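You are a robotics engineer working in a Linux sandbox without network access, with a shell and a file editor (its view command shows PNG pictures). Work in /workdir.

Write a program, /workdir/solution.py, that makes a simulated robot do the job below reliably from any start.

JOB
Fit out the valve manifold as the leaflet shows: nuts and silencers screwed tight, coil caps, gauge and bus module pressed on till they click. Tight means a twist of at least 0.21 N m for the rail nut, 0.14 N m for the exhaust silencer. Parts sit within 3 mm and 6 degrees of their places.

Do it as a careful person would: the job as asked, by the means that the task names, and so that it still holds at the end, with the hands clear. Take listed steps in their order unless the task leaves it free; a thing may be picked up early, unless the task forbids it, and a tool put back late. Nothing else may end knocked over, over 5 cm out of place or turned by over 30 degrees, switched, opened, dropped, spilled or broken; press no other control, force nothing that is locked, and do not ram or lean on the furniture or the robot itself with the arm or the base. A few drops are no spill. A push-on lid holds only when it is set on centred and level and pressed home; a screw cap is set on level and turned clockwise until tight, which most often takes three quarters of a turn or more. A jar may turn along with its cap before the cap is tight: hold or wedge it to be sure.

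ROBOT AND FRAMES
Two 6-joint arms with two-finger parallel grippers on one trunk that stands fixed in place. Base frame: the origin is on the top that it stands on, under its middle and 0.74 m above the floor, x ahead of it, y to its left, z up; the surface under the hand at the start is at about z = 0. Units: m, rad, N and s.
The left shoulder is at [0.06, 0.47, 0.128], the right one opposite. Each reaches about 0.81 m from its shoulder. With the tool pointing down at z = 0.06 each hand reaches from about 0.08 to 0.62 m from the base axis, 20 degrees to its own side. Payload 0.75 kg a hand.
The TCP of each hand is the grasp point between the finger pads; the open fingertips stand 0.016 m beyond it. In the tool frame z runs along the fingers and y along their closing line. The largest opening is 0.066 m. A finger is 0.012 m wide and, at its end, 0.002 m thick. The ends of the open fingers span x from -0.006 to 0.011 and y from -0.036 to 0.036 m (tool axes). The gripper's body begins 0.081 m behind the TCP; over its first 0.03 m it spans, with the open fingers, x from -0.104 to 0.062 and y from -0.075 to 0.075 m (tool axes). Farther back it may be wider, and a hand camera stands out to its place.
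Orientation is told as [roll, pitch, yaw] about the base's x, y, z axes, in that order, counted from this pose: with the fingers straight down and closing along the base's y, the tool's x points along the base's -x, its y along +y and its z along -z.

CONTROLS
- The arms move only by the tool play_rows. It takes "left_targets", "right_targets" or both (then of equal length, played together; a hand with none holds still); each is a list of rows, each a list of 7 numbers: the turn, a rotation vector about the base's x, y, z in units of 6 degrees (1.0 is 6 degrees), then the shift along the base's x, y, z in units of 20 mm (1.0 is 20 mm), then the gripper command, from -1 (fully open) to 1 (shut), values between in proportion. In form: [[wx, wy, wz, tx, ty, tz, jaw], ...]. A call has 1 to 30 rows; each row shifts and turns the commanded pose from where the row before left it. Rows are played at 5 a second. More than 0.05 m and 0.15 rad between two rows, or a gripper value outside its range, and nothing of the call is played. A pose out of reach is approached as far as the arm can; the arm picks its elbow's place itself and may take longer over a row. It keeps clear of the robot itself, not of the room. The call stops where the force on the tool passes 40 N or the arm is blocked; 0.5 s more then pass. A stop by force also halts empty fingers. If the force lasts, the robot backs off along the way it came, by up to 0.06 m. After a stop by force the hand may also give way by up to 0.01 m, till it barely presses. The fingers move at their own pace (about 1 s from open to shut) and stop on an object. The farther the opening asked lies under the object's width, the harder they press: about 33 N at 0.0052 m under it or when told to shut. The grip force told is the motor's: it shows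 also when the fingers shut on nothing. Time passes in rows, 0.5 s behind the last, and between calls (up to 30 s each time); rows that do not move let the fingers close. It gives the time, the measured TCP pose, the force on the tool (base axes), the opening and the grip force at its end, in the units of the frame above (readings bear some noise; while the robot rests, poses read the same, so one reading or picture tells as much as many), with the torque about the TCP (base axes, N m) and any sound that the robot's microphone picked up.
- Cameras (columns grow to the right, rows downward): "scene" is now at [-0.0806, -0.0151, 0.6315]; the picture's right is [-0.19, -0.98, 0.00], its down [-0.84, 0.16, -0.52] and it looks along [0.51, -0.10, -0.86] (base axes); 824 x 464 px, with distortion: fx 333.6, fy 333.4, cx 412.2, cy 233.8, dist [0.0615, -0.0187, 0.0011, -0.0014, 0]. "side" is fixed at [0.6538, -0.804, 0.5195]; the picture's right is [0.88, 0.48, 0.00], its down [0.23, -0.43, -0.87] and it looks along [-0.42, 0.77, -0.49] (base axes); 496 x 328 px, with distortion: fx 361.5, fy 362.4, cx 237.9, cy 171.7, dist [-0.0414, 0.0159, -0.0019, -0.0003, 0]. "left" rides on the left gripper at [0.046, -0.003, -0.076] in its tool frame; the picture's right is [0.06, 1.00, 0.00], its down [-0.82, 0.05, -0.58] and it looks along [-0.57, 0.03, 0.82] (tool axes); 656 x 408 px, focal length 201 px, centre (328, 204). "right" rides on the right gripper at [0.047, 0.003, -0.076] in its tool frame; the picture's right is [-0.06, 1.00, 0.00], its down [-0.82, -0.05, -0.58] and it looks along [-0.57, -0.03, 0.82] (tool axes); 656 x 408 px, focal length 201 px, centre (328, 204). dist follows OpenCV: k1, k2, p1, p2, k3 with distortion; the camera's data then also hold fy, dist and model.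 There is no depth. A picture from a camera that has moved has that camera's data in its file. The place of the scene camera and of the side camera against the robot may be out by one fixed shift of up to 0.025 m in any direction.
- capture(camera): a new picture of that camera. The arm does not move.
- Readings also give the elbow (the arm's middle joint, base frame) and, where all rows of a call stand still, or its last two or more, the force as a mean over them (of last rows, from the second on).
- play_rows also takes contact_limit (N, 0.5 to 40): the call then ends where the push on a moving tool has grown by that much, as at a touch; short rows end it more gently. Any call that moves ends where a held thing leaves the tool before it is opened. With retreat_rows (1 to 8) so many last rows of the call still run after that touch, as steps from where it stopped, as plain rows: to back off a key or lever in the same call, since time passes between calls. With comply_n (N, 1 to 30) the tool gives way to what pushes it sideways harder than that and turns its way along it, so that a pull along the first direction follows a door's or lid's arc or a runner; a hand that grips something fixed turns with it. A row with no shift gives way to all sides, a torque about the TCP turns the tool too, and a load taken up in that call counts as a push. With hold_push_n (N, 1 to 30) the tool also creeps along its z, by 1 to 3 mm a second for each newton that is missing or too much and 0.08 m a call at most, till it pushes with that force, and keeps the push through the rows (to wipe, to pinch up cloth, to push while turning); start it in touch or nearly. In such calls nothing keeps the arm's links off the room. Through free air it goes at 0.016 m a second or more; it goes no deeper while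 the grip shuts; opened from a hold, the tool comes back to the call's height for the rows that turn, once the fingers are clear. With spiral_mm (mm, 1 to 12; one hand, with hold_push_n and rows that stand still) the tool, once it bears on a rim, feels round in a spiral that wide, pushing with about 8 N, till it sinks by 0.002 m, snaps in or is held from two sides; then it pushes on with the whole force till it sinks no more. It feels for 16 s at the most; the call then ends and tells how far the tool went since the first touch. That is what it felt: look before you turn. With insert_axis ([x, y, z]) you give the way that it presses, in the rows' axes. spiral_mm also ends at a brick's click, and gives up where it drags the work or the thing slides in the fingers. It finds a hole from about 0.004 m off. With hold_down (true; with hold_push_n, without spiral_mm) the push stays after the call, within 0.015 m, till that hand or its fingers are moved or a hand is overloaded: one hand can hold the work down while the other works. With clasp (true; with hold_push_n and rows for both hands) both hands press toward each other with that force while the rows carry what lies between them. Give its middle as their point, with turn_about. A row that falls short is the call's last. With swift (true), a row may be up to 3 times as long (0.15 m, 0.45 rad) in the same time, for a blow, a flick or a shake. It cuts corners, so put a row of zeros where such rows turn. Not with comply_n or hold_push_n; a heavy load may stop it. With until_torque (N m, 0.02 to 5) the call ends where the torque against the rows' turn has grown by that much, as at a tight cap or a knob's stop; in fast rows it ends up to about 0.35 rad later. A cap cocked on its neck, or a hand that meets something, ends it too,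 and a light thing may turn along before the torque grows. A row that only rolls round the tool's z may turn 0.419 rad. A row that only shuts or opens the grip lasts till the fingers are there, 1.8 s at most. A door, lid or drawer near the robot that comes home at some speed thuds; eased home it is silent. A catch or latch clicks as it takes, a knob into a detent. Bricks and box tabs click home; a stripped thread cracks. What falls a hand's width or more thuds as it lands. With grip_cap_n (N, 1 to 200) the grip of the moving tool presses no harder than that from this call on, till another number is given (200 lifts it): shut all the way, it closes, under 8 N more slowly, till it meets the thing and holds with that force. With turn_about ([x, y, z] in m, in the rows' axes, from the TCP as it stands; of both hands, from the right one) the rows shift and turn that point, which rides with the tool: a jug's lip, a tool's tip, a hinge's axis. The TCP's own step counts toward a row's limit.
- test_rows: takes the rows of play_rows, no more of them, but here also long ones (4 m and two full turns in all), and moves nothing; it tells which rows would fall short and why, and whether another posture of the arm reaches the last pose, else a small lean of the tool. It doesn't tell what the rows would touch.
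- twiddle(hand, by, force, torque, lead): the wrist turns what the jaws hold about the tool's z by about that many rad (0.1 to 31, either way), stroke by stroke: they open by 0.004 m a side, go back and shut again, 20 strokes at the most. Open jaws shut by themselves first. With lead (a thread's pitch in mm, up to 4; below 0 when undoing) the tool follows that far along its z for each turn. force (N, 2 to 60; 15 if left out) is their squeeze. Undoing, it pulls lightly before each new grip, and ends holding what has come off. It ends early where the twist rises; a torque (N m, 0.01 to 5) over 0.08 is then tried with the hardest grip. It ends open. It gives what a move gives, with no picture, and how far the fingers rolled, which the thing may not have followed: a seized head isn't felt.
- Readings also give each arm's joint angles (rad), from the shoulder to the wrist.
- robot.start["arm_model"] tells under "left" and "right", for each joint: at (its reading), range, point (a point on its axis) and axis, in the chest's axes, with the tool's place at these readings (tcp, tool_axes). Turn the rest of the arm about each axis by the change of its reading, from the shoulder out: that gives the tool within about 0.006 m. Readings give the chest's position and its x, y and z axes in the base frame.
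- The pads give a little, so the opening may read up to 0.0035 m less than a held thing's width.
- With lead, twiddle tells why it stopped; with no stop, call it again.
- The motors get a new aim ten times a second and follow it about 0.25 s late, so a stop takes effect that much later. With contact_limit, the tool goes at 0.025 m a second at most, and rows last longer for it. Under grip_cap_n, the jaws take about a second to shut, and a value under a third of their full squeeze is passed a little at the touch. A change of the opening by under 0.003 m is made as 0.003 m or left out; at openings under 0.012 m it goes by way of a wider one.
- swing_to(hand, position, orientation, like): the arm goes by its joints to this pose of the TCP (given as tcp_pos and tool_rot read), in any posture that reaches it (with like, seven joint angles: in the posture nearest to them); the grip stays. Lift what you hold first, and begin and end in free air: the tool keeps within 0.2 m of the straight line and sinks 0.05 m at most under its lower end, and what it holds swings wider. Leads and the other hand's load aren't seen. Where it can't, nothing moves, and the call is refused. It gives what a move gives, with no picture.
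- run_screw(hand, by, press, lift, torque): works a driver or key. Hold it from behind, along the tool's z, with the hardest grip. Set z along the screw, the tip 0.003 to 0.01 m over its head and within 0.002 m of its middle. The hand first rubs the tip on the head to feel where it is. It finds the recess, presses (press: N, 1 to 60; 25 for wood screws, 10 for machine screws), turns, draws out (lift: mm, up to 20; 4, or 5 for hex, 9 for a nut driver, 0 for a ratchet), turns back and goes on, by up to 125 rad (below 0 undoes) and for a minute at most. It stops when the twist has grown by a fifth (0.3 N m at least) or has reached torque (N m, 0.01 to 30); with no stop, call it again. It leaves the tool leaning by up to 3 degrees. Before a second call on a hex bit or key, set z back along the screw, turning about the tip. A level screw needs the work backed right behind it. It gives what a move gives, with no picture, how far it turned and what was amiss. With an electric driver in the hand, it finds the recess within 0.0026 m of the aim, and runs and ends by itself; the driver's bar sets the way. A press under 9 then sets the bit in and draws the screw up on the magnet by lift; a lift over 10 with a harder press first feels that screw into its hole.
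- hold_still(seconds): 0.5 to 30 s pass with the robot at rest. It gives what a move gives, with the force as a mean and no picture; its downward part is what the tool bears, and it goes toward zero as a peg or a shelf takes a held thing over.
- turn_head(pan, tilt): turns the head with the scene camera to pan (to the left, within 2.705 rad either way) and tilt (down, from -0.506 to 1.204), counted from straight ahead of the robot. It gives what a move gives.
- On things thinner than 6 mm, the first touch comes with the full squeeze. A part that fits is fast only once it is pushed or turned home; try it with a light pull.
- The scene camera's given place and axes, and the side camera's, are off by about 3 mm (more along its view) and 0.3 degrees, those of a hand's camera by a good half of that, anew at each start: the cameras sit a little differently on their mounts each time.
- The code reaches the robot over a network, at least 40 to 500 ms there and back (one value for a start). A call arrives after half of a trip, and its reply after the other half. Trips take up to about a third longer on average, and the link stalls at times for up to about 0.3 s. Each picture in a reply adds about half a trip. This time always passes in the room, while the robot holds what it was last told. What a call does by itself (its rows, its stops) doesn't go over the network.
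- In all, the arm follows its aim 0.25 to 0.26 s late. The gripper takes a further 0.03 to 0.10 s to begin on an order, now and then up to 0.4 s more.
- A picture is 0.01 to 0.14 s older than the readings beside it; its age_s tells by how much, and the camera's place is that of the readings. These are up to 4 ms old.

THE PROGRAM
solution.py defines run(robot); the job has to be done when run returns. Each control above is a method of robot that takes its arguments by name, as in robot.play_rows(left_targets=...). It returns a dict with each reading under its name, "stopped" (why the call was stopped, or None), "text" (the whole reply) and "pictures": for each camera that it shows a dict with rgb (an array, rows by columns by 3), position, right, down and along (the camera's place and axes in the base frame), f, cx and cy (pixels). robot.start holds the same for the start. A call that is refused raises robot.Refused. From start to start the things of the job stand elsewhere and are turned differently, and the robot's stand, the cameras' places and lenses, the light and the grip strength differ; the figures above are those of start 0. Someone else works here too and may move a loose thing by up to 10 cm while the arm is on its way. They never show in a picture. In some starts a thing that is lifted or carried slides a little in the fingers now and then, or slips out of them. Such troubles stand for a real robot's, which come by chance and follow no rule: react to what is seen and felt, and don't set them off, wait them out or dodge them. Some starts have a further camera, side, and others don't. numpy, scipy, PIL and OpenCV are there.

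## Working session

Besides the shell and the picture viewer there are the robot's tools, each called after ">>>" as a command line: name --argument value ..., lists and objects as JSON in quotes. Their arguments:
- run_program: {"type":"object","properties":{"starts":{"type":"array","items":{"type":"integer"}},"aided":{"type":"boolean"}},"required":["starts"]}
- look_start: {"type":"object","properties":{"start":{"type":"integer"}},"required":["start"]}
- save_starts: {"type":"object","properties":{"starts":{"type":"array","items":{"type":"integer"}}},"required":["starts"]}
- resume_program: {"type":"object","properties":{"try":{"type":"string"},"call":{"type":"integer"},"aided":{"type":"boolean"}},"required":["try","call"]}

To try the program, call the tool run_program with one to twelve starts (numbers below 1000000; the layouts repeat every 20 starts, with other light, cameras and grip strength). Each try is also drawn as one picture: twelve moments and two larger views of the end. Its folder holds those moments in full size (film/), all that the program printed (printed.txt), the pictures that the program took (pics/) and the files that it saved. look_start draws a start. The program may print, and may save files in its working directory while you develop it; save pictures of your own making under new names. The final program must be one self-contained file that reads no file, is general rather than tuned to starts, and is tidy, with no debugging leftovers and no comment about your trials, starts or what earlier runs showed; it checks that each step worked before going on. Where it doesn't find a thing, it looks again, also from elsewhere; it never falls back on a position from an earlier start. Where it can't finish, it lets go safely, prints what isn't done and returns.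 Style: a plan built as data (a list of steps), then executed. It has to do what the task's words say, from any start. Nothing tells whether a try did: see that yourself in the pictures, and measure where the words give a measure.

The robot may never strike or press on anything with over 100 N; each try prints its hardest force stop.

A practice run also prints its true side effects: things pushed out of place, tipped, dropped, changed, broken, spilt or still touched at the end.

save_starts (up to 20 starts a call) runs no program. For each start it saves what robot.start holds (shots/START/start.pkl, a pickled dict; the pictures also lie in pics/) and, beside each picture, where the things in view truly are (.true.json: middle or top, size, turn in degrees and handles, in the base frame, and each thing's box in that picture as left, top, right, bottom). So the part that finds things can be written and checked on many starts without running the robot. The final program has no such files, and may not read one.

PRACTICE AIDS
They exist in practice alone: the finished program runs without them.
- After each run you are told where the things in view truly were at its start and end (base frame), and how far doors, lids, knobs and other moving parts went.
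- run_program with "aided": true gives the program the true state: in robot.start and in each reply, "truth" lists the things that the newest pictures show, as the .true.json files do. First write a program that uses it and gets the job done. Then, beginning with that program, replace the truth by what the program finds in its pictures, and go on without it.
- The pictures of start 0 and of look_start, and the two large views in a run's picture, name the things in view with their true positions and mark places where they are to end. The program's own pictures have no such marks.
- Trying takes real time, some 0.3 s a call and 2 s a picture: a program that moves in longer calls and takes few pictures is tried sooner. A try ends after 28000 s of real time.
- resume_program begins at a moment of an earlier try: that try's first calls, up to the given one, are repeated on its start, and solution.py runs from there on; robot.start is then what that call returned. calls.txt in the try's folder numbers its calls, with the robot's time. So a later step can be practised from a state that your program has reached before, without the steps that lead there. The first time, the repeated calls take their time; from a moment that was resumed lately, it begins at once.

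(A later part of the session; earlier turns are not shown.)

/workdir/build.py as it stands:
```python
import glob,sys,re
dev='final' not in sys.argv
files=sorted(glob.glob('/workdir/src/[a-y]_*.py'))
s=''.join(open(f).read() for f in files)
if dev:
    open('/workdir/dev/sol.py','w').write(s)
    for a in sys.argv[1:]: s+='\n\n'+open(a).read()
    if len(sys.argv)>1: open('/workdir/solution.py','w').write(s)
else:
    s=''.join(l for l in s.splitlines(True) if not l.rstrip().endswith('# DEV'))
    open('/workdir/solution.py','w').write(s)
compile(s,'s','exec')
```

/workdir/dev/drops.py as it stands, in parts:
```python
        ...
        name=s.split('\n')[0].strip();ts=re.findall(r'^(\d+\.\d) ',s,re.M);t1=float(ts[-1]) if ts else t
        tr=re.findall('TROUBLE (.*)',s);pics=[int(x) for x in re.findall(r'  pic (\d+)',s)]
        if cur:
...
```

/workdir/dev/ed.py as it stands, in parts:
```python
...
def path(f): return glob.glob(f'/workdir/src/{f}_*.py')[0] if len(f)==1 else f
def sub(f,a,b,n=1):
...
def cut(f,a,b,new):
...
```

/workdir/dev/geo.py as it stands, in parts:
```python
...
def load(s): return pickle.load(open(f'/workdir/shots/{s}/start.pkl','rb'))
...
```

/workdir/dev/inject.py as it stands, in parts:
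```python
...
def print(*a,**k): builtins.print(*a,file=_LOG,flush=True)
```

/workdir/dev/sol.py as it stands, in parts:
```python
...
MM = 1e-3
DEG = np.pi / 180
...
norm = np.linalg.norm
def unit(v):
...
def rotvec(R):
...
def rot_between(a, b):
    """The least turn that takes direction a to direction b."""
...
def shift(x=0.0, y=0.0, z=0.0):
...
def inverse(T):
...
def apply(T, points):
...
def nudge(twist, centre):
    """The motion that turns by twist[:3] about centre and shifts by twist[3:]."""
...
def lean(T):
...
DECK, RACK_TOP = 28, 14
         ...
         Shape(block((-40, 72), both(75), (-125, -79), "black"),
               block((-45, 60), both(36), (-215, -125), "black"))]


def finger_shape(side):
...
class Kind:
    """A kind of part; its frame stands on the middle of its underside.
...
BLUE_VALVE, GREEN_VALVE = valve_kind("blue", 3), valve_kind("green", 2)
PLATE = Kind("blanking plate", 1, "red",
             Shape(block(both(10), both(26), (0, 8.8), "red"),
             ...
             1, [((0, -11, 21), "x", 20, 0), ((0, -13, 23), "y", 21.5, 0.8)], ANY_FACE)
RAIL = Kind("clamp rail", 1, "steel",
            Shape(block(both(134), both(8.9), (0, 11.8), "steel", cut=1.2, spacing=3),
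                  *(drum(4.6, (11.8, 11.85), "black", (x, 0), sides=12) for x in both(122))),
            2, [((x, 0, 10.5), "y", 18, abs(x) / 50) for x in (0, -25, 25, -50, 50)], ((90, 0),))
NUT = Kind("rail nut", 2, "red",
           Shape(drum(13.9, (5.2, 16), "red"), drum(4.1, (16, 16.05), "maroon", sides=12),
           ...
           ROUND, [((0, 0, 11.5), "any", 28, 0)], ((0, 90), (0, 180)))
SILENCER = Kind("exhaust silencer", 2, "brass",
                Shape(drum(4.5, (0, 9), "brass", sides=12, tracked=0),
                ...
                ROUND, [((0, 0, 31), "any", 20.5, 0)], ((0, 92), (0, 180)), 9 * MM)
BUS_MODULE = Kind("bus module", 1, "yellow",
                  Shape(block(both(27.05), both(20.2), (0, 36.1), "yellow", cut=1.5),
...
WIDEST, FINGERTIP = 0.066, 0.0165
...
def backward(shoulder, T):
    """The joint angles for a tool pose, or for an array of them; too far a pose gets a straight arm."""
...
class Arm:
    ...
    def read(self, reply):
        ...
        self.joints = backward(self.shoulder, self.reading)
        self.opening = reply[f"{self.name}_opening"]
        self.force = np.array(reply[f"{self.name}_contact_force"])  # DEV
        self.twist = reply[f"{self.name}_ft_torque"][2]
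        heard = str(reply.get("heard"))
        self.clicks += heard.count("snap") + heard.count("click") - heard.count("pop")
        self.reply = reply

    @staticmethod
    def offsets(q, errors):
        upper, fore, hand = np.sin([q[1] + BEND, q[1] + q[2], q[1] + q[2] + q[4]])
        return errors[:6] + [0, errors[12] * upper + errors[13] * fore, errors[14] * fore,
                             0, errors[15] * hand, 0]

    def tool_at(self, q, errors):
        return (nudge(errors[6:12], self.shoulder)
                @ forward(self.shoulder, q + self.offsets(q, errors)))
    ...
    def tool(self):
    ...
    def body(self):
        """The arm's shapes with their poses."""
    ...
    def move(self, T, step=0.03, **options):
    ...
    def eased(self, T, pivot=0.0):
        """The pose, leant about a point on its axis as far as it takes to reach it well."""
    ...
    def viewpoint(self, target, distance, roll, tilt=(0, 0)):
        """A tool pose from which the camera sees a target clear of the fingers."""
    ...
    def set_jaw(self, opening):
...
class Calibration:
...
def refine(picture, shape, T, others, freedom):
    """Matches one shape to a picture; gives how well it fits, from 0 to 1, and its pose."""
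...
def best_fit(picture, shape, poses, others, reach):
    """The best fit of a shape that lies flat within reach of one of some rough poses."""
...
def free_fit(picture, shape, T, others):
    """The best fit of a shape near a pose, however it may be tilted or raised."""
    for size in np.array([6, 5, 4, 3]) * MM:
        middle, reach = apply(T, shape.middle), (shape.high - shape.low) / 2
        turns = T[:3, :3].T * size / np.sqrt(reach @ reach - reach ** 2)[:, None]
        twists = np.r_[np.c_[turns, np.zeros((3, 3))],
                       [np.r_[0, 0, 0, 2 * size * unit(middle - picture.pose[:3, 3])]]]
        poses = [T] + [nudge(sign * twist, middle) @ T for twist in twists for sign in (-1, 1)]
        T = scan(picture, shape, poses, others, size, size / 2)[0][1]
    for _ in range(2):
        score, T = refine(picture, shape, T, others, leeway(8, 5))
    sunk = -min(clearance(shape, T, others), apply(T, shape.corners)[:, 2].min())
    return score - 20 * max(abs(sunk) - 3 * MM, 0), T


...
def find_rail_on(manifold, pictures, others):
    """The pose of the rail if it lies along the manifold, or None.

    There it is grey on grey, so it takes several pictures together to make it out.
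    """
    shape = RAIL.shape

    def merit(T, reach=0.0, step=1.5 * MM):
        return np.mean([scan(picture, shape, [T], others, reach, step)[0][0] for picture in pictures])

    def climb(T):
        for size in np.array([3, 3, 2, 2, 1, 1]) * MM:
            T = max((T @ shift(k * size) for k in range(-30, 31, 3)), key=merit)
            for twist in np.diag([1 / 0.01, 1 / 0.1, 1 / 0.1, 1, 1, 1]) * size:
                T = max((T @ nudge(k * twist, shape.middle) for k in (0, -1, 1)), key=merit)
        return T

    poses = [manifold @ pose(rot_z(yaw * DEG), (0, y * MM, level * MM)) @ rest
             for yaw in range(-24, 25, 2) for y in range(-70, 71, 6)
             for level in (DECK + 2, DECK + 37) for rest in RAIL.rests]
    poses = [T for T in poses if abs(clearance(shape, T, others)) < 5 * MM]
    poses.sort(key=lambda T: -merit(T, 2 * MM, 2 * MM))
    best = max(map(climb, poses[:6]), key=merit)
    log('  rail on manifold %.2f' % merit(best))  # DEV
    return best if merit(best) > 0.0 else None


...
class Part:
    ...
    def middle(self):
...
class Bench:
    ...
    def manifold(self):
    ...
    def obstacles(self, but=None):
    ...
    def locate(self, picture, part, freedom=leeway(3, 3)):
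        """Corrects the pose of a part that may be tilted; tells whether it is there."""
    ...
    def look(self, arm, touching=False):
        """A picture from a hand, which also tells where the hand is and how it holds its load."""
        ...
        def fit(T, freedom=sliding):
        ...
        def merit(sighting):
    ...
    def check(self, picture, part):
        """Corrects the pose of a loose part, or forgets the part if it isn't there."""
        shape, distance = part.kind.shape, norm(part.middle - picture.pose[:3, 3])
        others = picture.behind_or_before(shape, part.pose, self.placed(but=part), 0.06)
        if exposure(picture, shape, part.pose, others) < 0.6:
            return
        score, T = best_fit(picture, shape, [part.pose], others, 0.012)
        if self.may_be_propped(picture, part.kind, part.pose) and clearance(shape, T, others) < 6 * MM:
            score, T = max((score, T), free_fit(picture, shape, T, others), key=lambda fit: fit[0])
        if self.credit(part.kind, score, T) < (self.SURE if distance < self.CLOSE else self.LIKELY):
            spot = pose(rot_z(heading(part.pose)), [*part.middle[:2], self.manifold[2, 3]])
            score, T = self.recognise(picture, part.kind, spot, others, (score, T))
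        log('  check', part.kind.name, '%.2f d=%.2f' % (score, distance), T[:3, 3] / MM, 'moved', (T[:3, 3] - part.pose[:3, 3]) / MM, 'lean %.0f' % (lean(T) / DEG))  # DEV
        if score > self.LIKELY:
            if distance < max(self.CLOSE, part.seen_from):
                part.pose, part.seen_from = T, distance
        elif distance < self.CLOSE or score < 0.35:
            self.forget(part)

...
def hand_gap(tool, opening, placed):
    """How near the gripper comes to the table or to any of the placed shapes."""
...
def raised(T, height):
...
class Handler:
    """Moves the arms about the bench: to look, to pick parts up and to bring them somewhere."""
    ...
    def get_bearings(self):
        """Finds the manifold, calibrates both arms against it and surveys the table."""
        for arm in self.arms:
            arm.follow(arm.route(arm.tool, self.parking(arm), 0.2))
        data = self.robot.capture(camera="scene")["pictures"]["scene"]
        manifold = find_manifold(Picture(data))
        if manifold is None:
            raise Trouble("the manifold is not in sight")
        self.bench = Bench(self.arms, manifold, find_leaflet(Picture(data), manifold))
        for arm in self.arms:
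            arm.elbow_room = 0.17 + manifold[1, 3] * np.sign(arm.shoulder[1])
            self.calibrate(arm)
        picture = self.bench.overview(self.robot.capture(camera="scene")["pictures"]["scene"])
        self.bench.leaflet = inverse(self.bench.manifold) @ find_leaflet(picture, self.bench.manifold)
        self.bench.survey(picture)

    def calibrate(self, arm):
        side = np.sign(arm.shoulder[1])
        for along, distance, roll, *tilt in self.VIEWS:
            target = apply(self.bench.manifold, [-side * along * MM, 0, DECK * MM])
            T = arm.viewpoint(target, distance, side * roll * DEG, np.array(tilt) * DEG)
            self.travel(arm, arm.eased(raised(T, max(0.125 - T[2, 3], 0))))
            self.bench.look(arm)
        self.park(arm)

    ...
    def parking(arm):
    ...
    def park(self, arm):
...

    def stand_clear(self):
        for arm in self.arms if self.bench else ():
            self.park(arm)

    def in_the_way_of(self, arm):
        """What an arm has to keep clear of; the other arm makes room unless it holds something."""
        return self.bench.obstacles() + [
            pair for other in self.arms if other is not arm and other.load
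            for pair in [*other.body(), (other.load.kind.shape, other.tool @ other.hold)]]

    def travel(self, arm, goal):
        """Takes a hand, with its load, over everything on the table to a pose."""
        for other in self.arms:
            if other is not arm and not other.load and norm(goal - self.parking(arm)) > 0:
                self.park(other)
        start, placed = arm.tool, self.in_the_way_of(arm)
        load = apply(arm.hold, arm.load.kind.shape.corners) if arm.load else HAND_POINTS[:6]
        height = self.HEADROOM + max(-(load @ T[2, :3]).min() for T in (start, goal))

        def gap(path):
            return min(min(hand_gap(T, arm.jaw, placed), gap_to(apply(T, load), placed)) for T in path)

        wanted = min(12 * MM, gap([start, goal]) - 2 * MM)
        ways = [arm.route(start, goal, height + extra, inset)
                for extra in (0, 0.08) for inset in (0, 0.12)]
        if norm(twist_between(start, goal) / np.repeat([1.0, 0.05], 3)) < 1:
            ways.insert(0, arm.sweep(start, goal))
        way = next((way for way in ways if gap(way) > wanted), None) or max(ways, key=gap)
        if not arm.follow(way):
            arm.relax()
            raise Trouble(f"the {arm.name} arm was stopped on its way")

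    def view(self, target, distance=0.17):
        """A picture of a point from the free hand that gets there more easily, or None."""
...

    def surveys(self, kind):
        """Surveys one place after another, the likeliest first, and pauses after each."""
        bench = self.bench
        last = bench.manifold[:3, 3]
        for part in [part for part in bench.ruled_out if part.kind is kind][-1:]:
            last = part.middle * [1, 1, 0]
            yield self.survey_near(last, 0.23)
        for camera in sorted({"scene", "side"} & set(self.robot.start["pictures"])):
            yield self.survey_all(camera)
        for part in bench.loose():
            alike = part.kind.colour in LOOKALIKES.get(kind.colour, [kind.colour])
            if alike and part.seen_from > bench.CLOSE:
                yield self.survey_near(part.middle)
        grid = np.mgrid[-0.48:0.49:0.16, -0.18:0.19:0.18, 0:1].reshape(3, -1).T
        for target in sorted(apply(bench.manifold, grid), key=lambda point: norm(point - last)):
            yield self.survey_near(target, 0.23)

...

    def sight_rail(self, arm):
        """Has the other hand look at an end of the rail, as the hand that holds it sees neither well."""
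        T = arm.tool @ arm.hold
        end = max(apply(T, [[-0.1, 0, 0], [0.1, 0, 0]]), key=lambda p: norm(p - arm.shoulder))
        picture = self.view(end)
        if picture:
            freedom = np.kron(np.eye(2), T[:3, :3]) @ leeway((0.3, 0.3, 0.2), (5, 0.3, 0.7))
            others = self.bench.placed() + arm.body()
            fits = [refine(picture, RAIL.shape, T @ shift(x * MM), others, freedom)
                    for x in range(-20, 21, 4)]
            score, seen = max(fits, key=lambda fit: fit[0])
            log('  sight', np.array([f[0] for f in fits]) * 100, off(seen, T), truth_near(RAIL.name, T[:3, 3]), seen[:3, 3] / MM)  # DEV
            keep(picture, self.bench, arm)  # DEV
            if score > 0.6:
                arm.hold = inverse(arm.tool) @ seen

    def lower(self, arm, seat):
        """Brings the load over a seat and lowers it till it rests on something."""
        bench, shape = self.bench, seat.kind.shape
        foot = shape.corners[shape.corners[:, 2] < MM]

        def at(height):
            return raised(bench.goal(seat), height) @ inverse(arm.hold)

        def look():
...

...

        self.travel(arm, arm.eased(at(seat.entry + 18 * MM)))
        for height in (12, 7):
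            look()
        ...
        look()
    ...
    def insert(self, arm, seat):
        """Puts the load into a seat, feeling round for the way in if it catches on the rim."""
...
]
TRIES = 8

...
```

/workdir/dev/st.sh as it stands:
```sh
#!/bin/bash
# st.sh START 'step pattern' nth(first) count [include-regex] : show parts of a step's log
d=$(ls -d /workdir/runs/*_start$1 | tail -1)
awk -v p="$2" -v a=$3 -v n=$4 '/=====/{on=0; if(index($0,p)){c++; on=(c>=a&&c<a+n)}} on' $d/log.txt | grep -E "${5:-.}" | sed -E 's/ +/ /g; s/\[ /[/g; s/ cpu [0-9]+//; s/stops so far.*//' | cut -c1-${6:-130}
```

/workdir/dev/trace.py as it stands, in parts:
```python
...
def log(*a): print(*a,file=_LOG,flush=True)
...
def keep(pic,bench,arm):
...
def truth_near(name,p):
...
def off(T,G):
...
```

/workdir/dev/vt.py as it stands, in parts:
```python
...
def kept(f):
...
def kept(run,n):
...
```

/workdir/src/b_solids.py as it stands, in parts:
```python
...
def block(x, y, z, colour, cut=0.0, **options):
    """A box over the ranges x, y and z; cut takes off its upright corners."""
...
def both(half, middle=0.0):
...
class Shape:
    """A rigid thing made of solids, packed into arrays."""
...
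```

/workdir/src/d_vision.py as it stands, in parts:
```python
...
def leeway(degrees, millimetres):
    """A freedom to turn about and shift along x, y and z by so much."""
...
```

```bash
cd /workdir && cat dev/ed.py dev/vt.py dev/t53.py; cat src/a_geometry.py | sed -n 1,104p | grep -E "^def |^[A-Z]+.* = |^import|^from|\"\"\""
```

```text
import glob
def path(f): return glob.glob(f'/workdir/src/{f}_*.py')[0] if len(f)==1 else f
def sub(f,a,b,n=1):
    f=path(f); s=open(f).read(); assert s.count(a)>=1,(f,a); assert n==0 or s.count(a)==1,('many',a); open(f,'w').write(s.replace(a,b))
def cut(f,a,b,new):
    f=path(f); s=open(f).read(); i=s.index(a); j=s.index(b,i+1) if b else len(s); open(f,'w').write(s[:i]+new+s[j:])
import sys; sys.path[:0]=['/workdir','/workdir/dev']
import pickle,json,time
from sol import *
import sol,kin
from mont import mont
np.set_printoptions(precision=2,suppress=True,linewidth=200)
def draw(pic,placed,sc=2,tracked=None,box=None,gam=1):
    im=pic.rgb[:,:,::-1]
    if gam!=1: im=255*(im/255)**gam
    x0,y0,x1,y1=box or (0,0,*pic.size)
    im=cv2.warpAffine(im.astype('u1'),np.array([[sc,0,(0.5-x0)*sc-.5],[0,sc,(0.5-y0)*sc-.5]],float),(int((x1-x0)*sc),int((y1-y0)*sc)),flags=cv2.INTER_CUBIC)
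    if placed:
        line=outline(pic,placed,tracked if tracked is not None else range(len(placed)))
        for u in line.uv: cv2.circle(im,tuple(int(v) for v in (((u-[x0,y0]+.5)*sc-.5)*16).round()),12,(255,0,255),-1,cv2.LINE_AA,4)
    return im
def label(im,t): cv2.putText(im,str(t),(3,12),0,0.42,(0,255,255),1); return im
def free(r,t): return np.diag(np.r_[np.broadcast_to(r,3)*DEG,np.broadcast_to(t,3)*MM])
def oldpic(e):
    pic=Picture(e[5]); h=e[1]; tool=kin.tcp(e[4],h); pic.tool=tool; pic.mount=inverse(tool)@pic.pose
    pic.riders=fingers(inverse(pic.mount),e[4][h+'_opening']); return pic
import glob
def kept(f):
    d=pickle.load(open(f,'rb'));pic=Picture(d['data']);pic.pose=d['pose'];pic.riders=[(s,T) for s,T in zip(FINGERS.values(),d['riders'])];pic.d=d;pic.name=f.split('start')[1].replace('/k/',':')[:-4];return pic
def tags(pat): return [(f,pickle.load(open(f,'rb'))['tag']) for f in sorted(glob.glob(f'/workdir/runs/{pat}/k/*.pkl'))]
def sheet(ims,cols,out='a'):
    h=max(i.shape[0] for i in ims);w=max(i.shape[1] for i in ims);S=np.zeros((h*((len(ims)-1)//cols+1),w*cols,3),'u1')
    for k,i in enumerate(ims): S[k//cols*h:,k%cols*w:][:i.shape[0],:i.shape[1]]=i
    cv2.imwrite(f'/workdir/v/{out}.png',S)
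def tri(obs):
    A=0;b=0
    for pic,uv in obs:
        d=pic.pose[:3,:3]@pic.rays(np.array(uv,float))[0];P=np.eye(3)-np.outer(d,d);A=A+P;b=b+P@pic.pose[:3,3]
    p=np.linalg.solve(A,b);return p,[round(norm(pic.pixels(p)-uv),1) for pic,uv in obs]
KIND={k.name:k for k in KINDS}
def tpose(t): return pose(rot_z(t['yaw']*DEG),np.array(t['centre'])*[1,1,0])
SH={k.name:k.shape for k in KINDS}|{'L%d'%i:s for i,s in enumerate(LINKS)}|{'F%d'%i:s for i,s in FINGERS.items()}
def kept(run,n):
    f=glob.glob(f'/workdir/runs/{run}/k/{n:03d}.pkl')[0]
    d=pickle.load(open(f,'rb'));pic=Picture(d['data']);pic.pose=d['pose'];pic.riders=[(SH[s],T) for s,T in d['riders']];pic.d=d;pic.name=f.split('start')[1].replace('/k/',':')[:-4]
    b=Bench([],d['manifold'],d['manifold']@d['leaflet']);b.parts=[Part(KIND[n],T,sf,fi) for n,T,fi,sf in d['parts']];pic.b=b;return pic
sol.log=print;sol.keep=lambda *a:0
def kept(run,n=None):
    f=run if n is None else glob.glob(f'/workdir/runs/{run}/k/{n:03d}.pkl')[0]
    d=pickle.load(open(f,'rb'))
    b=Bench([],d['manifold'],d['manifold']@d['leaflet']);b.parts=[Part(KIND[n],T,sf,fi) for n,T,fi,sf in d['parts']]
    pic=Picture(d['data'],d['pose'],[(SH[s],T) for s,T in d['riders']],b.placed());pic.d=d;pic.name=f.split('start')[1].replace('/k/',':')[:-4];pic.b=b;return pic
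sol.off=lambda *a:'';sol.truth_near=lambda *a:''
def scat(x,y,c=None,s=None,t='',W=320,H=200,yr=None):
    x=np.asarray(x,float);y=np.asarray(y,float);im=np.full((H,W,3),255,'u1');y0,y1=yr or (y.min()-1e-9,y.max());x0,x1=x.min()-1e-9,x.max()
    Y=lambda v:int(H-8-(v-y0)/(y1-y0)*(H-24));st=10**np.floor(np.log10((y1-y0)/2.5))
    if (y1-y0)/st>10: st*=5
    for v in np.arange(np.ceil(y0/st)*st,y1,st): cv2.line(im,(0,Y(v)),(W,Y(v)),(120,)*3 if abs(v)<1e-9 else (220,)*3);cv2.putText(im,'%g'%round(v,6),(0,Y(v)),0,.33,0)
    for i in range(len(x)): cv2.circle(im,(int(24+(x[i]-x0)/(x1-x0)*(W-30)),Y(y[i])),int(s[i]) if s is not None else 2,(0,0,0) if c is None else (0,0,220) if c[i]>.5 else (220,0,0) if c[i]<-.5 else (0,170,0),-1)
    cv2.putText(im,t+' x %.3g..%.3g'%(x0,x1),(30,11),0,.4,0);return im
def rn(s): return s if '_' in s else sorted(glob.glob(f'/workdir/runs/*_start{s}'))[-1].split('/')[-1]
def kp(s): a,b=s.split(':');return kept(rn(a),int(b))
PAL=np.array([(200,220,230),(170,160,150),(255,255,255),(90,90,90),(0,0,0),(0,0,255),(0,0,110),(255,0,0),(0,200,0),(0,130,200),(0,255,255)],'u1')
def around(pic,p,r=45): u=pic.pixels(p);return (int(u[0]-r),int(u[1]-r),int(u[0]+r),int(u[1]+r))
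def classes(pic,box,sc):
    s=pic.shares.astype('f4');im=PAL[s.argmax(0)];im[s.max(0)<.5]=(255,0,255)
    q=type('P',(),{})();q.rgb=im[:,:,::-1];q.size=pic.size;return draw(q,[],sc,box=box)
def true_manifold(run):
    d=pickle.load(open(sorted(glob.glob(f'/workdir/runs/{run}/k/*.pkl'))[-1],'rb'));M=d['manifold']
    return pose(rot_z(-90*DEG),[round((M[0,3]-.339)/.05)*.05+.339,round(M[1,3]/.05)*.05,0])
from t52 import *
G={'101':(98,100,196,148),'101 ':(92,194,173,197),'103':(86,129,152,154),'107':(106,112,114,115),'108':(91,93,95,97),'108 ':(112,113,114),'114':(126,119,125),'101  ':(88,89,90,91),'107 ':(1,5,6,10),'103 ':(81,82,83,84)}
def two(k):
    S=[setup(glob.glob('/workdir/runs/024_start%s/k/%03d.pkl'%(k.strip(),n))[0]) for n in G[k]];pic,b,T,t=S[0];t0=time.time();o=[];sol.log=lambda *a:o.extend(a)
    R=find_rail_on(b.manifold,[s[0] for s in S],b.placed());e=apply(inverse(T)@R,RAIL.shape.middle)-RAIL.shape.middle
    return k,o,(e/MM).round(),'yaw %.1f lean %.0f/%d'%(wrap(np.arctan2(R[1,0],R[0,0])-t['yaw']*DEG,np.pi)/DEG,lean(R)/DEG,t['tilt']),'%.0fs'%(time.time()-t0)
if __name__=='__main__':
  with Pool(2) as P:
    for r in P.map(two,G): print(*r)
"""Fits out the valve manifold as its leaflet shows.
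"""
import os; os.environ["OMP_NUM_THREADS"] = os.environ["OPENBLAS_NUM_THREADS"] = "1"  # DEV
import itertools
from collections import Counter
from dataclasses import dataclass, replace
from functools import cached_property
import cv2
import numpy as np
from scipy.spatial import ConvexHull
MM = 1e-3
DEG = np.pi / 180
UP = np.array([0.0, 0.0, 1.0])
DOWNWARD = np.diag([-1.0, 1.0, -1.0])
def unit(v):
def rot(vector):
def rotvec(R):
def rot_x(a):
def rot_y(a):
def rot_z(a):
def rot_between(a, b):
    """The least turn that takes direction a to direction b."""
def pose(R=np.eye(3), p=(0, 0, 0)):
def shift(x=0.0, y=0.0, z=0.0):
def inverse(T):
def apply(T, points):
def nudge(twist, centre):
    """The motion that turns by twist[:3] about centre and shifts by twist[3:]."""
def twist_between(A, B):
    """The twist about A's origin that takes pose A to pose B."""
def blend(A, B, share):
def heading(T):
def lean(T):
def wrap(angle, period=2 * np.pi):
```

```bash
cd /workdir && for s in 101 103 104 107 108 113 114; do d=$(ls -d runs/02[24]_start$s); echo "-- $s"; awk '/INJECTED/{on=1} on&&/ found /{gsub(/\[ */,"["); printf "%s|", $0} /missed|not where|can.t be/&&/TROUBLE/{printf "**%s %s**|", $3,$4}' $d/log.txt | sed -E 's/  found //g; s/ +/ /g; s/\[[-0-9. ]+ ([-0-9.]+) ?\]/z\1/g; s/ lean /l/g; s/(blue|green) valve/V/g; s/exhaust silencer/S/g; s/rail nut/N/g; s/clamp rail/R/g; s/blanking plate/P/g; s/bus module/B/g; s/\.[0-9]? ?l/l/g'; echo; done
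```

```text
-- 101
**V**|V 0.93 z0l0|V 0.90 z9l91|P 0.87 z36l91|V 0.69 z0l0|V 0.84 z10l90|S 0.93 z12l91|set on R (the studs): no R was found that can be gripped|TROUBLE no R was found that can be gripped|set on R (the studs): no R was found that can be gripped|TROUBLE no R was found that can be gripped|set on R (the studs): no R was found that can be gripped|TROUBLE no R was found that can be gripped|set on R (the studs): no R was found that can be gripped|TROUBLE no R was found that can be gripped|set on R (the studs): no R was found that can be gripped|TROUBLE no R was found that can be gripped|
-- 103
V 0.78 z27l2|V 0.91 z-1l0|**V**|V 0.88 z9l90|V 0.88 z41l92|P 0.80 z24l0|V 0.92 z31l10|V 0.95 z31l32|R 0.72 z-0l0|set on R (the studs): no R was found that can be gripped|TROUBLE no R was found that can be gripped|R 0.57 z89l129|set on R (the studs): no R was found that can be gripped|TROUBLE no R was found that can be gripped|set on R (the studs): no R was found that can be gripped|TROUBLE no R was found that can be gripped|set on R (the studs): no R was found that can be gripped|TROUBLE no R was found that can be gripped|R 0.58 z-0l0|R 0.57 z80l134|set on R (the studs): no R was found that can be gripped|TROUBLE no R was found that can be gripped|
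-- 104
V 0.94 z45l107|V 0.87 z7l90|P 0.87 z42l104|V 0.81 z8l87|coil cap 0.82 z-0l0|V 0.73 z26l92|R 0.91 z-0l0|R 0.91 z0l0|R 0.88 z0l0|REFUSED it found no way there; nothing moved|REFUSED it found no way there; nothing moved|REFUSED it found no way there; nothing moved|N 0.92 z0l0|N 0.80 z-0l0|**N**|
-- 107
V 0.92 z25l1|V 0.88 z7l90|V 0.85 z23l1|P 0.90 z71l88|V 0.81 z36l178|V 0.91 z8l92|R 0.57 z12l66|set on R (the studs): no R was found that can be gripped|TROUBLE no R was found that can be gripped|R 0.56 z65l21|**R**|**R**|**R**|**R**|
-- 108
V 0.87 z29l23|V 0.93 z9l91|V 0.91 z58l1|P 0.87 z32l12|V 0.87 z32l21|V 0.89 z59l1|R 0.85 z76l151|set on R (the studs): no R was found that can be gripped|TROUBLE no R was found that can be gripped|R 0.80 z79l152|set on R (the studs): no R was found that can be gripped|TROUBLE no R was found that can be gripped|R 0.84 z76l154|set on R (the studs): no R was found that can be gripped|TROUBLE no R was found that can be gripped|R 0.82 z74l43|R 0.82 z70l10|
-- 113
V 0.83 z56l79|V 0.82 z-0l0|**V**|V 0.73 z58l83|V 0.95 z33l15|V 0.78 z37l177|**V**|REFUSED it found no way there; nothing moved|V 0.86 z19l92|V 0.66 z55l94|**V**|**V**|**V**|**fingers missed**|
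-- 114
V 0.86 z-0l0|V 0.91 z41l89|**fingers missed**|**V**|V 0.84 z-0l1|**V**|P 0.90 z53l96|V 0.91 z9l91|V 0.94 z36l89|V 0.94 z61l170|R 0.59 z98l96|set on R (the studs): no R was found that can be gripped|TROUBLE no R was found that can be gripped|R 0.61 z77l31|REFUSED it found no way there; nothing moved|REFUSED it found no way there; nothing moved|REFUSED it found no way there; nothing moved|N 0.83 z30l4|N 0.89 z27l1|S 0.87 z11l92|B 0.75 z44l179|B 0.78 z24l90|**fingers missed**|**B**|gauge 0.71 z3l52|gauge 0.77 z20l91|gauge 0.90 z48l137|gauge 0.82 z38l97|**fingers missed**|
```

```bash
cd /workdir && cat > /tmp/e1.py <<'EOF'
import sys; sys.path.insert(0,'/workdir/dev')
from ed import *
sub('c','''               block((-45, 60), both(36), (-215, -125), "black"))]
''','''               block((-45, 60), both(36), (-215, -125), "black"))]
HAND_ROOM = Shape(block((-115, 105), both(90), (-230, -70), "black"))
''')
cut('i','    def in_the_way_of','    def travel','''    def in_the_way_of(self, arm):
        """What an arm has to keep clear of; the other arm makes room unless it holds something."""
        placed = self.bench.obstacles()
        for other in self.arms:
            if other is not arm and other.load:
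                placed += other.body() + [(HAND_ROOM, other.tool),
                                          (other.load.kind.shape, other.tool @ other.hold)]
        return placed

''')
sub('i','''            self.calibrate(arm)
''','''            self.tour(arm, self.VIEWS)
''')
cut('i','    def calibrate','    @staticmethod','''    def tour(self, arm, views):
        """Pictures of the manifold from several sides; each improves the arm's calibration."""
        side, pictures = np.sign(arm.shoulder[1]), []
        for along, distance, roll, *tilt in views:
            target = apply(self.bench.manifold, [-side * along * MM, 0, DECK * MM])
            T = arm.viewpoint(target, distance, side * roll * DEG, np.array(tilt) * DEG)
            self.travel(arm, arm.eased(raised(T, max(0.125 - T[2, 3], 0))))
            arm.set_jaw(WIDEST)
            pictures.append(self.bench.look(arm))
        self.park(arm)
        return pictures

''')
sub('i','''    def surveys(self, kind):''','''    def survey_deck(self):
        """Looks whether the rail has come to lie along the manifold."""
        pictures = [picture for arm in self.arms for picture in self.tour(arm, self.VIEWS[::4])]
        T = find_rail_on(self.bench.manifold, pictures, self.bench.placed())
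        if T is not None:
            self.bench.parts.append(Part(RAIL, T, self.bench.CLOSE))
            log('  found on deck', T[:3, 3] / MM, 'lean %.0f' % (lean(T) / DEG), truth_near(RAIL.name, T[:3, 3]))  # DEV

    def surveys(self, kind):''')
sub('i','''        last = bench.manifold[:3, 3]
''','''        last = bench.manifold[:3, 3]
        if kind is RAIL and kind in bench.upset:
            yield self.survey_deck()
''')
cut('i','    def sight_rail','    def lower','''    def level_rail(self, arm):
        """Lifts the rail's lower end, since the rail jams on a stud if it goes up aslant."""
        low, high = sorted(apply(arm.tool @ arm.hold, RAIL_ENDS), key=lambda end: end[2])
        if high[2] - low[2] > 8 * MM:
            turn = rot_between(unit(low - high), unit((low - high) * [1, 1, 0]))
            arm.move(nudge(np.r_[rotvec(turn), 0, 0, 0], high) @ arm.tool, 4 * MM)

    def sight_rail(self, arm):
        """Has the other hand look at an end of the rail; the hand that holds it sees neither well."""
        T = arm.tool @ arm.hold
        picture = self.view(max(apply(T, 1.2 * RAIL_ENDS), key=lambda end: norm(end - arm.shoulder)))
        if picture:
            freedom = np.kron(np.eye(2), T[:3, :3]) @ leeway((0.3, 0.3, 0.2), (5, 0.3, 0.7))
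            others = self.bench.placed() + arm.body()
            fits = [refine(picture, RAIL.shape, T @ shift(x * MM), others, freedom)
                    for x in range(-20, 21, 4)]
            score, seen = max(fits, key=lambda fit: fit[0])
            log('  sight', np.array([f[0] for f in fits]) * 100, off(seen, T), truth_near(RAIL.name, T[:3, 3]), seen[:3, 3] / MM)  # DEV
            keep(picture, self.bench, arm)  # DEV
            if score > 0.6:
                arm.hold = inverse(arm.tool) @ seen
        self.make_room(arm)

''')
sub('i','''        for other in self.arms:
            if other is not arm and not other.load and norm(goal - self.parking(arm)) > 0:
                self.park(other)
''','''        if norm(goal - self.parking(arm)) > 0:
            self.make_room(arm)
''')
sub('i','''    def stand_clear(self):''','''    def make_room(self, arm):
        for other in self.arms:
            if other is not arm and not other.load:
                self.park(other)

    def stand_clear(self):''')
sub('i','''        self.travel(arm, arm.eased(at(seat.entry + 18 * MM)))
''','''        if seat.kind is RAIL:
            self.level_rail(arm)
        self.travel(arm, arm.eased(at(seat.entry + 18 * MM)))
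''')
sub('c','''NUT = Kind(''','''RAIL_ENDS = np.outer(both(134), [MM, 0, 0])
NUT = Kind(''')
sub('f','merit(best) > 0.0','merit(best) > 0.54')
sub('f','''    return score - 20 * max(abs(sunk) - 3 * MM, 0), T
''','''    score -= 20 * max(abs(sunk) - 3 * MM, 0)
    return score - 0.15 * (score < 0.7), T
''')
sub('f','''    """The best fit of a shape near a pose, however it may be tilted or raised."""''','''    """The best fit of a shape near a pose, however it may be tilted or raised.

    With so much freedom a middling fit comes about by chance, so it counts for less.
    """''')
sub('g','''        score, T = best_fit(picture, shape, [part.pose], others, 0.012)
''','''        if part.kind is RAIL and part.middle[2] > DECK * MM and self.locate(picture, part, leeway(1, 2)):
            part.seen_from = distance
            return
        score, T = best_fit(picture, shape, [part.pose], others, 0.012)
''')
sub('k','TRIES = 8','TRIES = 10')
EOF
python /tmp/e1.py && python build.py && cat dev/smoke.py && grep -n "def both" -A3 src/b_solids.py; grep -n "sight" -B12 runs/024_start108/log.txt | grep -E "pic|l n" | head -12
```

```text
import runpy,pickle,os,glob,tempfile
S=pickle.load(open(sorted(glob.glob('/workdir/shots/*/start.pkl'))[0],'rb'));S.setdefault('text','');S.setdefault('stopped',None)
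class Stop(BaseException): pass
class R:
    class Refused(Exception): pass
    start=S;n=0
    def call(s,**k):
        s.n+=1
        if s.n>45: raise Stop
        return S
    play_rows=swing_to=capture=turn_head=call
os.chdir(tempfile.mkdtemp())
try: runpy.run_path('/workdir/solution.py')['run'](R());print('smoke ended')
except Stop: print('smoke ok')
76:def both(half, middle=0.0):
77-    return middle - half, middle + half
78-
79-
878-  pic 99 cpu 205
882-  pic 100 cpu 205
883-741.1 l n14 [287.8  43.1 169.6] F [ 2. -1.  7.] Mz 0.08 op 29.5/0
884-741.9 l n0 [286.1  43.4 168.7] F [-2. 11. -4.] Mz 0.00 op 30.0/0
885-743.0 l n1 [295.6  53.4 162.8] F [ 1. 17. -3.] Mz 0.01 op 62.9/0
887-  pic 101 cpu 205
915-  pic 105 cpu 206
919-  pic 106 cpu 206
920-761.7 l n14 [304.2  53.6 168.8] F [ 6. 18.  8.] Mz 0.14 op 63.6/0
921-762.4 l n0 [303.9  53.3 168.7] F [ 6. 13.  3.] Mz 0.19 op 63.6/0
923-  pic 107 cpu 206
```

```bash
cd /workdir && cat > dev/t55.py <<'EOF'
from vt import *
import re
S=pickle.load(open(sorted(glob.glob('/workdir/shots/*/start.pkl'))[0],'rb'))
class R: start=S
for d in sorted(glob.glob('/workdir/runs/02[124]_start*')):
    L=open(d+'/log.txt').read();i=L.find('lowered clamp rail')
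    if i<0: continue
    n=int(re.findall(r'pic (\d+)',L[:i])[-1])
    try: pic=kept(d.split('/')[-1],n)
    except Exception as e: continue
    H=Handler(R);H.bench=pic.b;pic.b.arms=H.arms
    for a in H.arms:
        a.elbow_room=.17+pic.b.manifold[1,3]*np.sign(a.shoulder[1]);a.joints=backward(a.shoulder,H.parking(a));a.set_jaw=lambda o:0
    a=next(a for a in H.arms if a.name==pic.d['arm']);a.joints=backward(a.shoulder,pic.d['tool']);a.load=Part(RAIL,np.eye(4));a.hold=pic.d['hold'];a.opening=.017
    o=next(b for b in H.arms if b is not a);out=[]
    def follow(way):
        pl=H.in_the_way_of(o);out.append((way[-1],min(hand_gap(T,WIDEST,pl) for T in way)));return True
    o.follow=follow;pic.b.look=lambda *a:None
    H.sight_rail(a)
    if not out: print(d[-12:],'NO VIEW');continue
    T,g=out[0];Tr=a.tool@a.hold;end=max(apply(Tr,RAIL_ENDS),key=lambda e:norm(e-a.shoulder));c=apply(inverse(T@o.mount),end)
    print(d[-12:],a.name,'sep',((T-a.tool)[:3,3]/MM).round(),'gap %.0f'%(g/MM),'slant %.0f/%.0f'%(180-lean(T)/DEG,180-lean(a.tool)/DEG),'end px',(c[:2]/c[2]*201+[328,204]).round(),'d %.2f'%norm(c),'dir',unit(Tr[:3,:3].T@(end-(T@o.mount)[:3,3])).round(1))
EOF
cd dev && OMP_NUM_THREADS=1 python t55.py
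```

```text
/021_start27 left sep [  -8. -186.   68.] gap 31 slant 15/15 end px [364. 117.] d 0.18 dir [ 0.3 -0.4 -0.9]
/021_start29 right sep [  5. 163.  81.] gap 35 slant 0/33 end px [292. 112.] d 0.17 dir [ 0.1  0.2 -1. ]
/021_start30 left sep [ -18. -204.   59.] gap 50 slant 30/8 end px [361. 117.] d 0.18 dir [ 0.5 -0.5 -0.7]
/021_start33 right sep [-19. 203.  58.] gap 50 slant 30/8 end px [296. 118.] d 0.18 dir [-0.5 -0.5 -0.7]
/021_start34 left sep [  -8. -185.   67.] gap 30 slant 15/15 end px [364. 116.] d 0.18 dir [ 0.3 -0.4 -0.9]
/021_start36 right sep [ -6. 188.  66.] gap 45 slant 15/15 end px [293. 123.] d 0.18 dir [-0.4 -0.3 -0.9]
/021_start37 NO VIEW
/021_start39 left sep [ -14. -202.   59.] gap 44 slant 30/0 end px [360. 121.] d 0.18 dir [-0.6  0.4 -0.7]
/021_start55 NO VIEW
/021_start81 left sep [  -8. -233.   65.] gap 42 slant 15/0 end px [364. 117.] d 0.18 dir [ 0.3 -0.4 -0.9]
/021_start92 left sep [  -6. -186.   67.] gap 37 slant 15/14 end px [364. 121.] d 0.18 dir [ 0.3 -0.4 -0.9]
/021_start98 right sep [-10. 211.  67.] gap 50 slant 15/16 end px [293. 117.] d 0.18 dir [-0.3 -0.4 -0.9]
022_start104 right sep [ -7. 183.  67.] gap 28 slant 15/15 end px [293. 117.] d 0.18 dir [-0.3 -0.4 -0.9]
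024_start108 right sep [-19. 201.  53.] gap 26 slant 30/5 end px [296. 119.] d 0.18 dir [ 0.5  0.4 -0.7]
024_start114 right sep [-11. 185.  68.] gap 31 slant 15/15 end px [293. 117.] d 0.18 dir [-0.3 -0.4 -0.9]
```

```bash
cd /workdir && cat > /tmp/e1.py <<'EOF'
import sys; sys.path.insert(0,'/workdir/dev')
from ed import *
sub('i','''        picture = self.view(max(apply(T, 1.2 * RAIL_ENDS), key=lambda end: norm(end - arm.shoulder)))
''','''        end = max(RAIL_ENDS, key=lambda end: norm(apply(T, end) - arm.shoulder))
        picture = self.view(apply(T, 1.2 * end)) or self.view(apply(T, 1.5 * end))
''')
EOF
python /tmp/e1.py && python build.py && cd dev && OMP_NUM_THREADS=1 python t55.py | grep -E "37|55 "; dev=1; cd ..; dev/st.sh 114 'press on bus' 1 3 'found|check|TROUBLE|=====|choose|lowered|load|locate|confirm|pic' 120 | awk '/pic /{printf "p%s ", $2; next} {print}' | head -70
```

```text
/021_start37 left sep [  -9. -223.   65.] gap 50 slant 15/9 end px [411.  98.] d 0.19 dir [-0.5  0.4 -0.8]
/021_start55 right sep [-20. 240.  57.] gap 50 slant 30/8 end px [257. 104.] d 0.20 dir [ 0.6  0.4 -0.6]
/021_start92 left sep [  -6. -186.   67.] gap 37 slant 15/14 end px [364. 121.] d 0.18 dir [ 0.3 -0.4 -0.9]
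===== press on bus module (the connector)
 choose left cost 0.4 the connector [379.6 490.5 -0.1] slant 0
p212  check bus module 0.87 d=0.14 [380. 493.4 0. ] moved [0.4 2.9 0.1] lean 1
 pick miss [-0. 0.4 -0.2] cost 0.3
TROUBLE the bus module slipped out of the fingers
===== press on bus module (the connector)
p213  locate bus module 0.05 r[-0.9 -0.6 -1.7] t[-0.1 -0.3 0.5] None
p214 p215  check gauge 0.90 d=0.78 [276.3 -322.9 0.9] moved [-1.8 -0.1 -0. ] lean 1
 check coil cap 0.78 d=0.83 [459.9 -171.2 -1. ] moved [0.4 -0.7 0. ] lean 1
 check coil cap 0.80 d=0.84 [367.3 -356.3 -0.1] moved [-1.2 -2. -0. ] lean 0
 check coil cap 0.80 d=0.86 [508.3 -139.5 -0.3] moved [-1.5 -1.8 -0. ] lean 0
 check coil cap 0.79 d=0.90 [487.7 -316.8 -0.2] moved [-2. -1.9 -0. ] lean 0
 check coil cap 0.81 d=0.92 [481.3 -391.2 -0.2] moved [-2.3 -1.4 0. ] lean 0
 found bus module 0.75 [332.7 242.6 44.3] lean 179
p216  check bus module 0.62 d=0.17 [330.6 249.5 45.6] moved [-2.1 6.9 1.3] lean 178
 choose left cost 7.6 the table [330.6 249.5 45.6] slant 43
p217  check bus module 0.66 d=0.14 [337.3 245. 44.1] moved [6.7 -4.4 -1.5] lean 177
 pick miss [-0.6 0.4 0.1] cost 3.7
 load sup 0.68>0.68 ext 137 change [-1.2 1.9 0.8] [-0.6 -0.5 1.7]
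p218  load sup 0.67>0.67 ext 137 change [0.1 0.3 0.1] [-0.1 0. 0.1]
p219  load sup 0.68>0.68 ext 137 change [0.1 0.2 0.1] [-0.1 0.1 0.1]
p220 p221  locate bus module 0.26 r[-1.7 -2.8 -0.1] t[-0.8 -0.1 -1.6] None
 check bus module 0.52 d=0.12 [364.8 254.1 29.1] moved [1.8 -4.7 0.5] lean 89
p222  found bus module 0.78 [385.7 233.8 24.3] lean 90
 choose left cost 4.0 the connector [385.7 233.8 24.3] slant 60
p223  check bus module 0.68 d=0.11 [382.9 275. 28.5] moved [-2.8 41.2 4.2] lean 88
p224  check bus module 0.74 d=0.12 [384.1 270.5 28.9] moved [1.1 -4.4 0.4] lean 89
 pick miss [-0.1 0.9 -1.2] cost 4.5
TROUBLE the fingers missed the bus module
===== press on bus module (the connector)
 choose left cost 5.5 the connector [384.1 270.5 28.9] slant 44
p225  check bus module 0.81 d=0.12 [386.1 234.3 28.2] moved [2. -36.3 -0.7] lean 90
p226  check bus module 0.74 d=0.14 [385.6 233.4 29.1] moved [-0.5 -0.9 0.9] lean 93
 pick miss [-0.3 0. -0.5] cost 4.1
 load sup 0.64>0.64 ext 154 change [-1.1 0.4 0.8] [-0.3 0.4 -1.1]
p227  load sup 0.63>0.63 ext 142 change [1.1 -2.5 -0.2] [-0.9 -0.2 -1.4]
p228  load sup 0.68>0.68 ext 140 change [0.1 -0.9 0.3] [-0.4 0. -0.1]
p229  load sup 0.64>0.64 ext 140 change [-0. 0. -0.] [-0. 0. 0.]
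p230  lowered bus module False r[-0.7 1.2 0.3] t[-2.4 -2.1 18.1] None
 load sup 0.62>0.62 ext 157 change [0.8 0.3 -0.3] [-0.2 -0.4 -0.4]
p231  load sup 0.63>0.63 ext 157 change [0.1 0.6 0.2] [0.2 -0. -0.1]
p232  load sup 0.64>0.64 ext 147 change [-0.3 -0.2 0.2] [-0.1 0.2 0.2]
p233  load sup 0.60>0.60 ext 147 change [0. -0. 0.] [0. 0. 0.]
p234  lowered bus module False r[-0.5 1.2 0.3] t[-2.8 -1.6 18.3] None
 load sup 0.62>0.62 ext 147 change [-0. -0. -0.] [-0. 0. 0.]
p235  lowered bus module False r[-0.5 0.4 1.8] t[-4.6 -7.7 17.9] None
 load sup 0.69>0.69 ext 127 change [0.2 0.3 -0.4] [-0.2 -0.2 -0.4]
p236  load sup 0.62>0.62 ext 157 change [-0.2 -0.2 0.1] [-0.1 0.1 -0. ]
p237  load sup 0.59>0.59 ext 157 change [-0.1 -0.6 -0.1] [-0.3 0.1 0.3]
p238  load sup 0.63>0.63 ext 146 change [-0. 0. -0.] [0. -0. -0.]
p239  lowered bus module False r[-0.5 1.2 0.4] t[-2.6 -1.4 18.4] None
 load sup 0.62>0.62 ext 146 change [0. 0. 0.] [-0. -0. 0.]
p240  lowered bus module False r[-0.1 0.8 -0.3] t[2.3 4.1 18. ] None
 load sup 0.63>0.63 ext 157 change [0.2 0.8 -0.2] [0.3 -0.2 -0.3]
p241  load sup 0.66>0.66 ext 140 change [-0.1 -1.9 0.1] [-0.8 0.1 0.2]
p242  load sup 0.66>0.66 ext 139 change [-0. -0.3 0.1] [-0.1 0. 0. ]
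p243  load sup 0.67>0.67 ext 138 change [0. -0. 0.] [-0. 0. 0.]
p244  lowered bus module False r[-0.5 1.2 0.4] t[-2.9 -1.7 19. ] None
 load sup 0.71>0.71 ext 157 change [-0.2 1.9 -0.1] [0.8 0.1 -0. ]
p245  load sup 0.64>0.64 ext 140 change [0.1 -1. -0.1] [-0.4 -0. 0. ]
p246  load sup 0.63>0.63 ext 157 change [-0. 0.8 -0.1] [0.4 -0. 0.1]
p247  load sup 0.60>0.60 ext 157 change [0. 0. 0.] [0. 0. 0.]
p248  lowered bus module False r[-0.1 1. 0.7] t[-2.4 -1.9 18. ] None
 load sup 0.47>0.66 ext 127 change [0.1 0.1 -0.3] [-0.5 -0.1 -0.7]
p249  lowered bus module False r[0. 0.9 1.4] t[-9.4 8.4 18.2] None
 load sup 0.70>0.70 ext 127 change [0.1 0.7 0.3] [0.2 -0. -0. ]
p250  load sup 0.67>0.67 ext 127 change [0.1 -0.4 0.1] [-0.2 -0.1 0.1]
p251  load sup 0.57>0.57 ext 157 change [-0.2 -0.4 0.1] [-0.2 0.1 0.2]
p252  load sup 0.56>0.56 ext 157 change [-0. -0. -0.] [0. 0. 0.]
p253  lowered bus module False r[-0.2 1.3 0.5] t[-3.2 -1.6 18.3] None
```

```bash
cd /workdir/dev && cat t54.py && OMP_NUM_THREADS=1 python t54.py 0.37,0.245,0.025 60 4 -114:216,217,218,221,222,223,225,228
```

```text
from vt import *
# t54.py x,y,z radius cols start:n,n,n : crops around a point, with outlines
p=np.array(eval(sys.argv[1]));ims=[]
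for a in sys.argv[4:]:
  for n in a.split(':')[1].split(','):
    pic=kp(a.split(':')[0].lstrip('-')+':'+n);pl=pic.b.placed();q=p
    if pic.d.get('load'): pic.riders=pic.riders[:2];pl.append((SH[pic.d['load']],pic.d['tool']@pic.d['hold']));q=apply(pl[-1][1],pl[-1][0].middle)
    r=int(pic.focal[0]*float(sys.argv[2])/norm(q-pic.pose[:3,3]));ims.append(label(draw(pic,[] if a[0]=='-' else pl,105/r,tracked=range(4,len(pl)),box=around(pic,q,r)),pic.name))
sheet(ims,int(sys.argv[3]))
```

View /workdir/v/a.png

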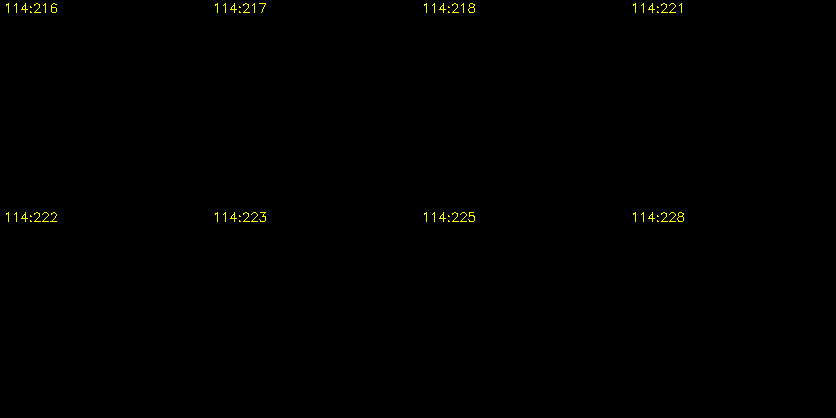

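```bash
cd /workdir/dev && OMP_NUM_THREADS=1 python t54.py 0.36,0.245,0.025 0.075 4 -114:216,217,218,221,222,223,225,228
```

```text
(no output)
```

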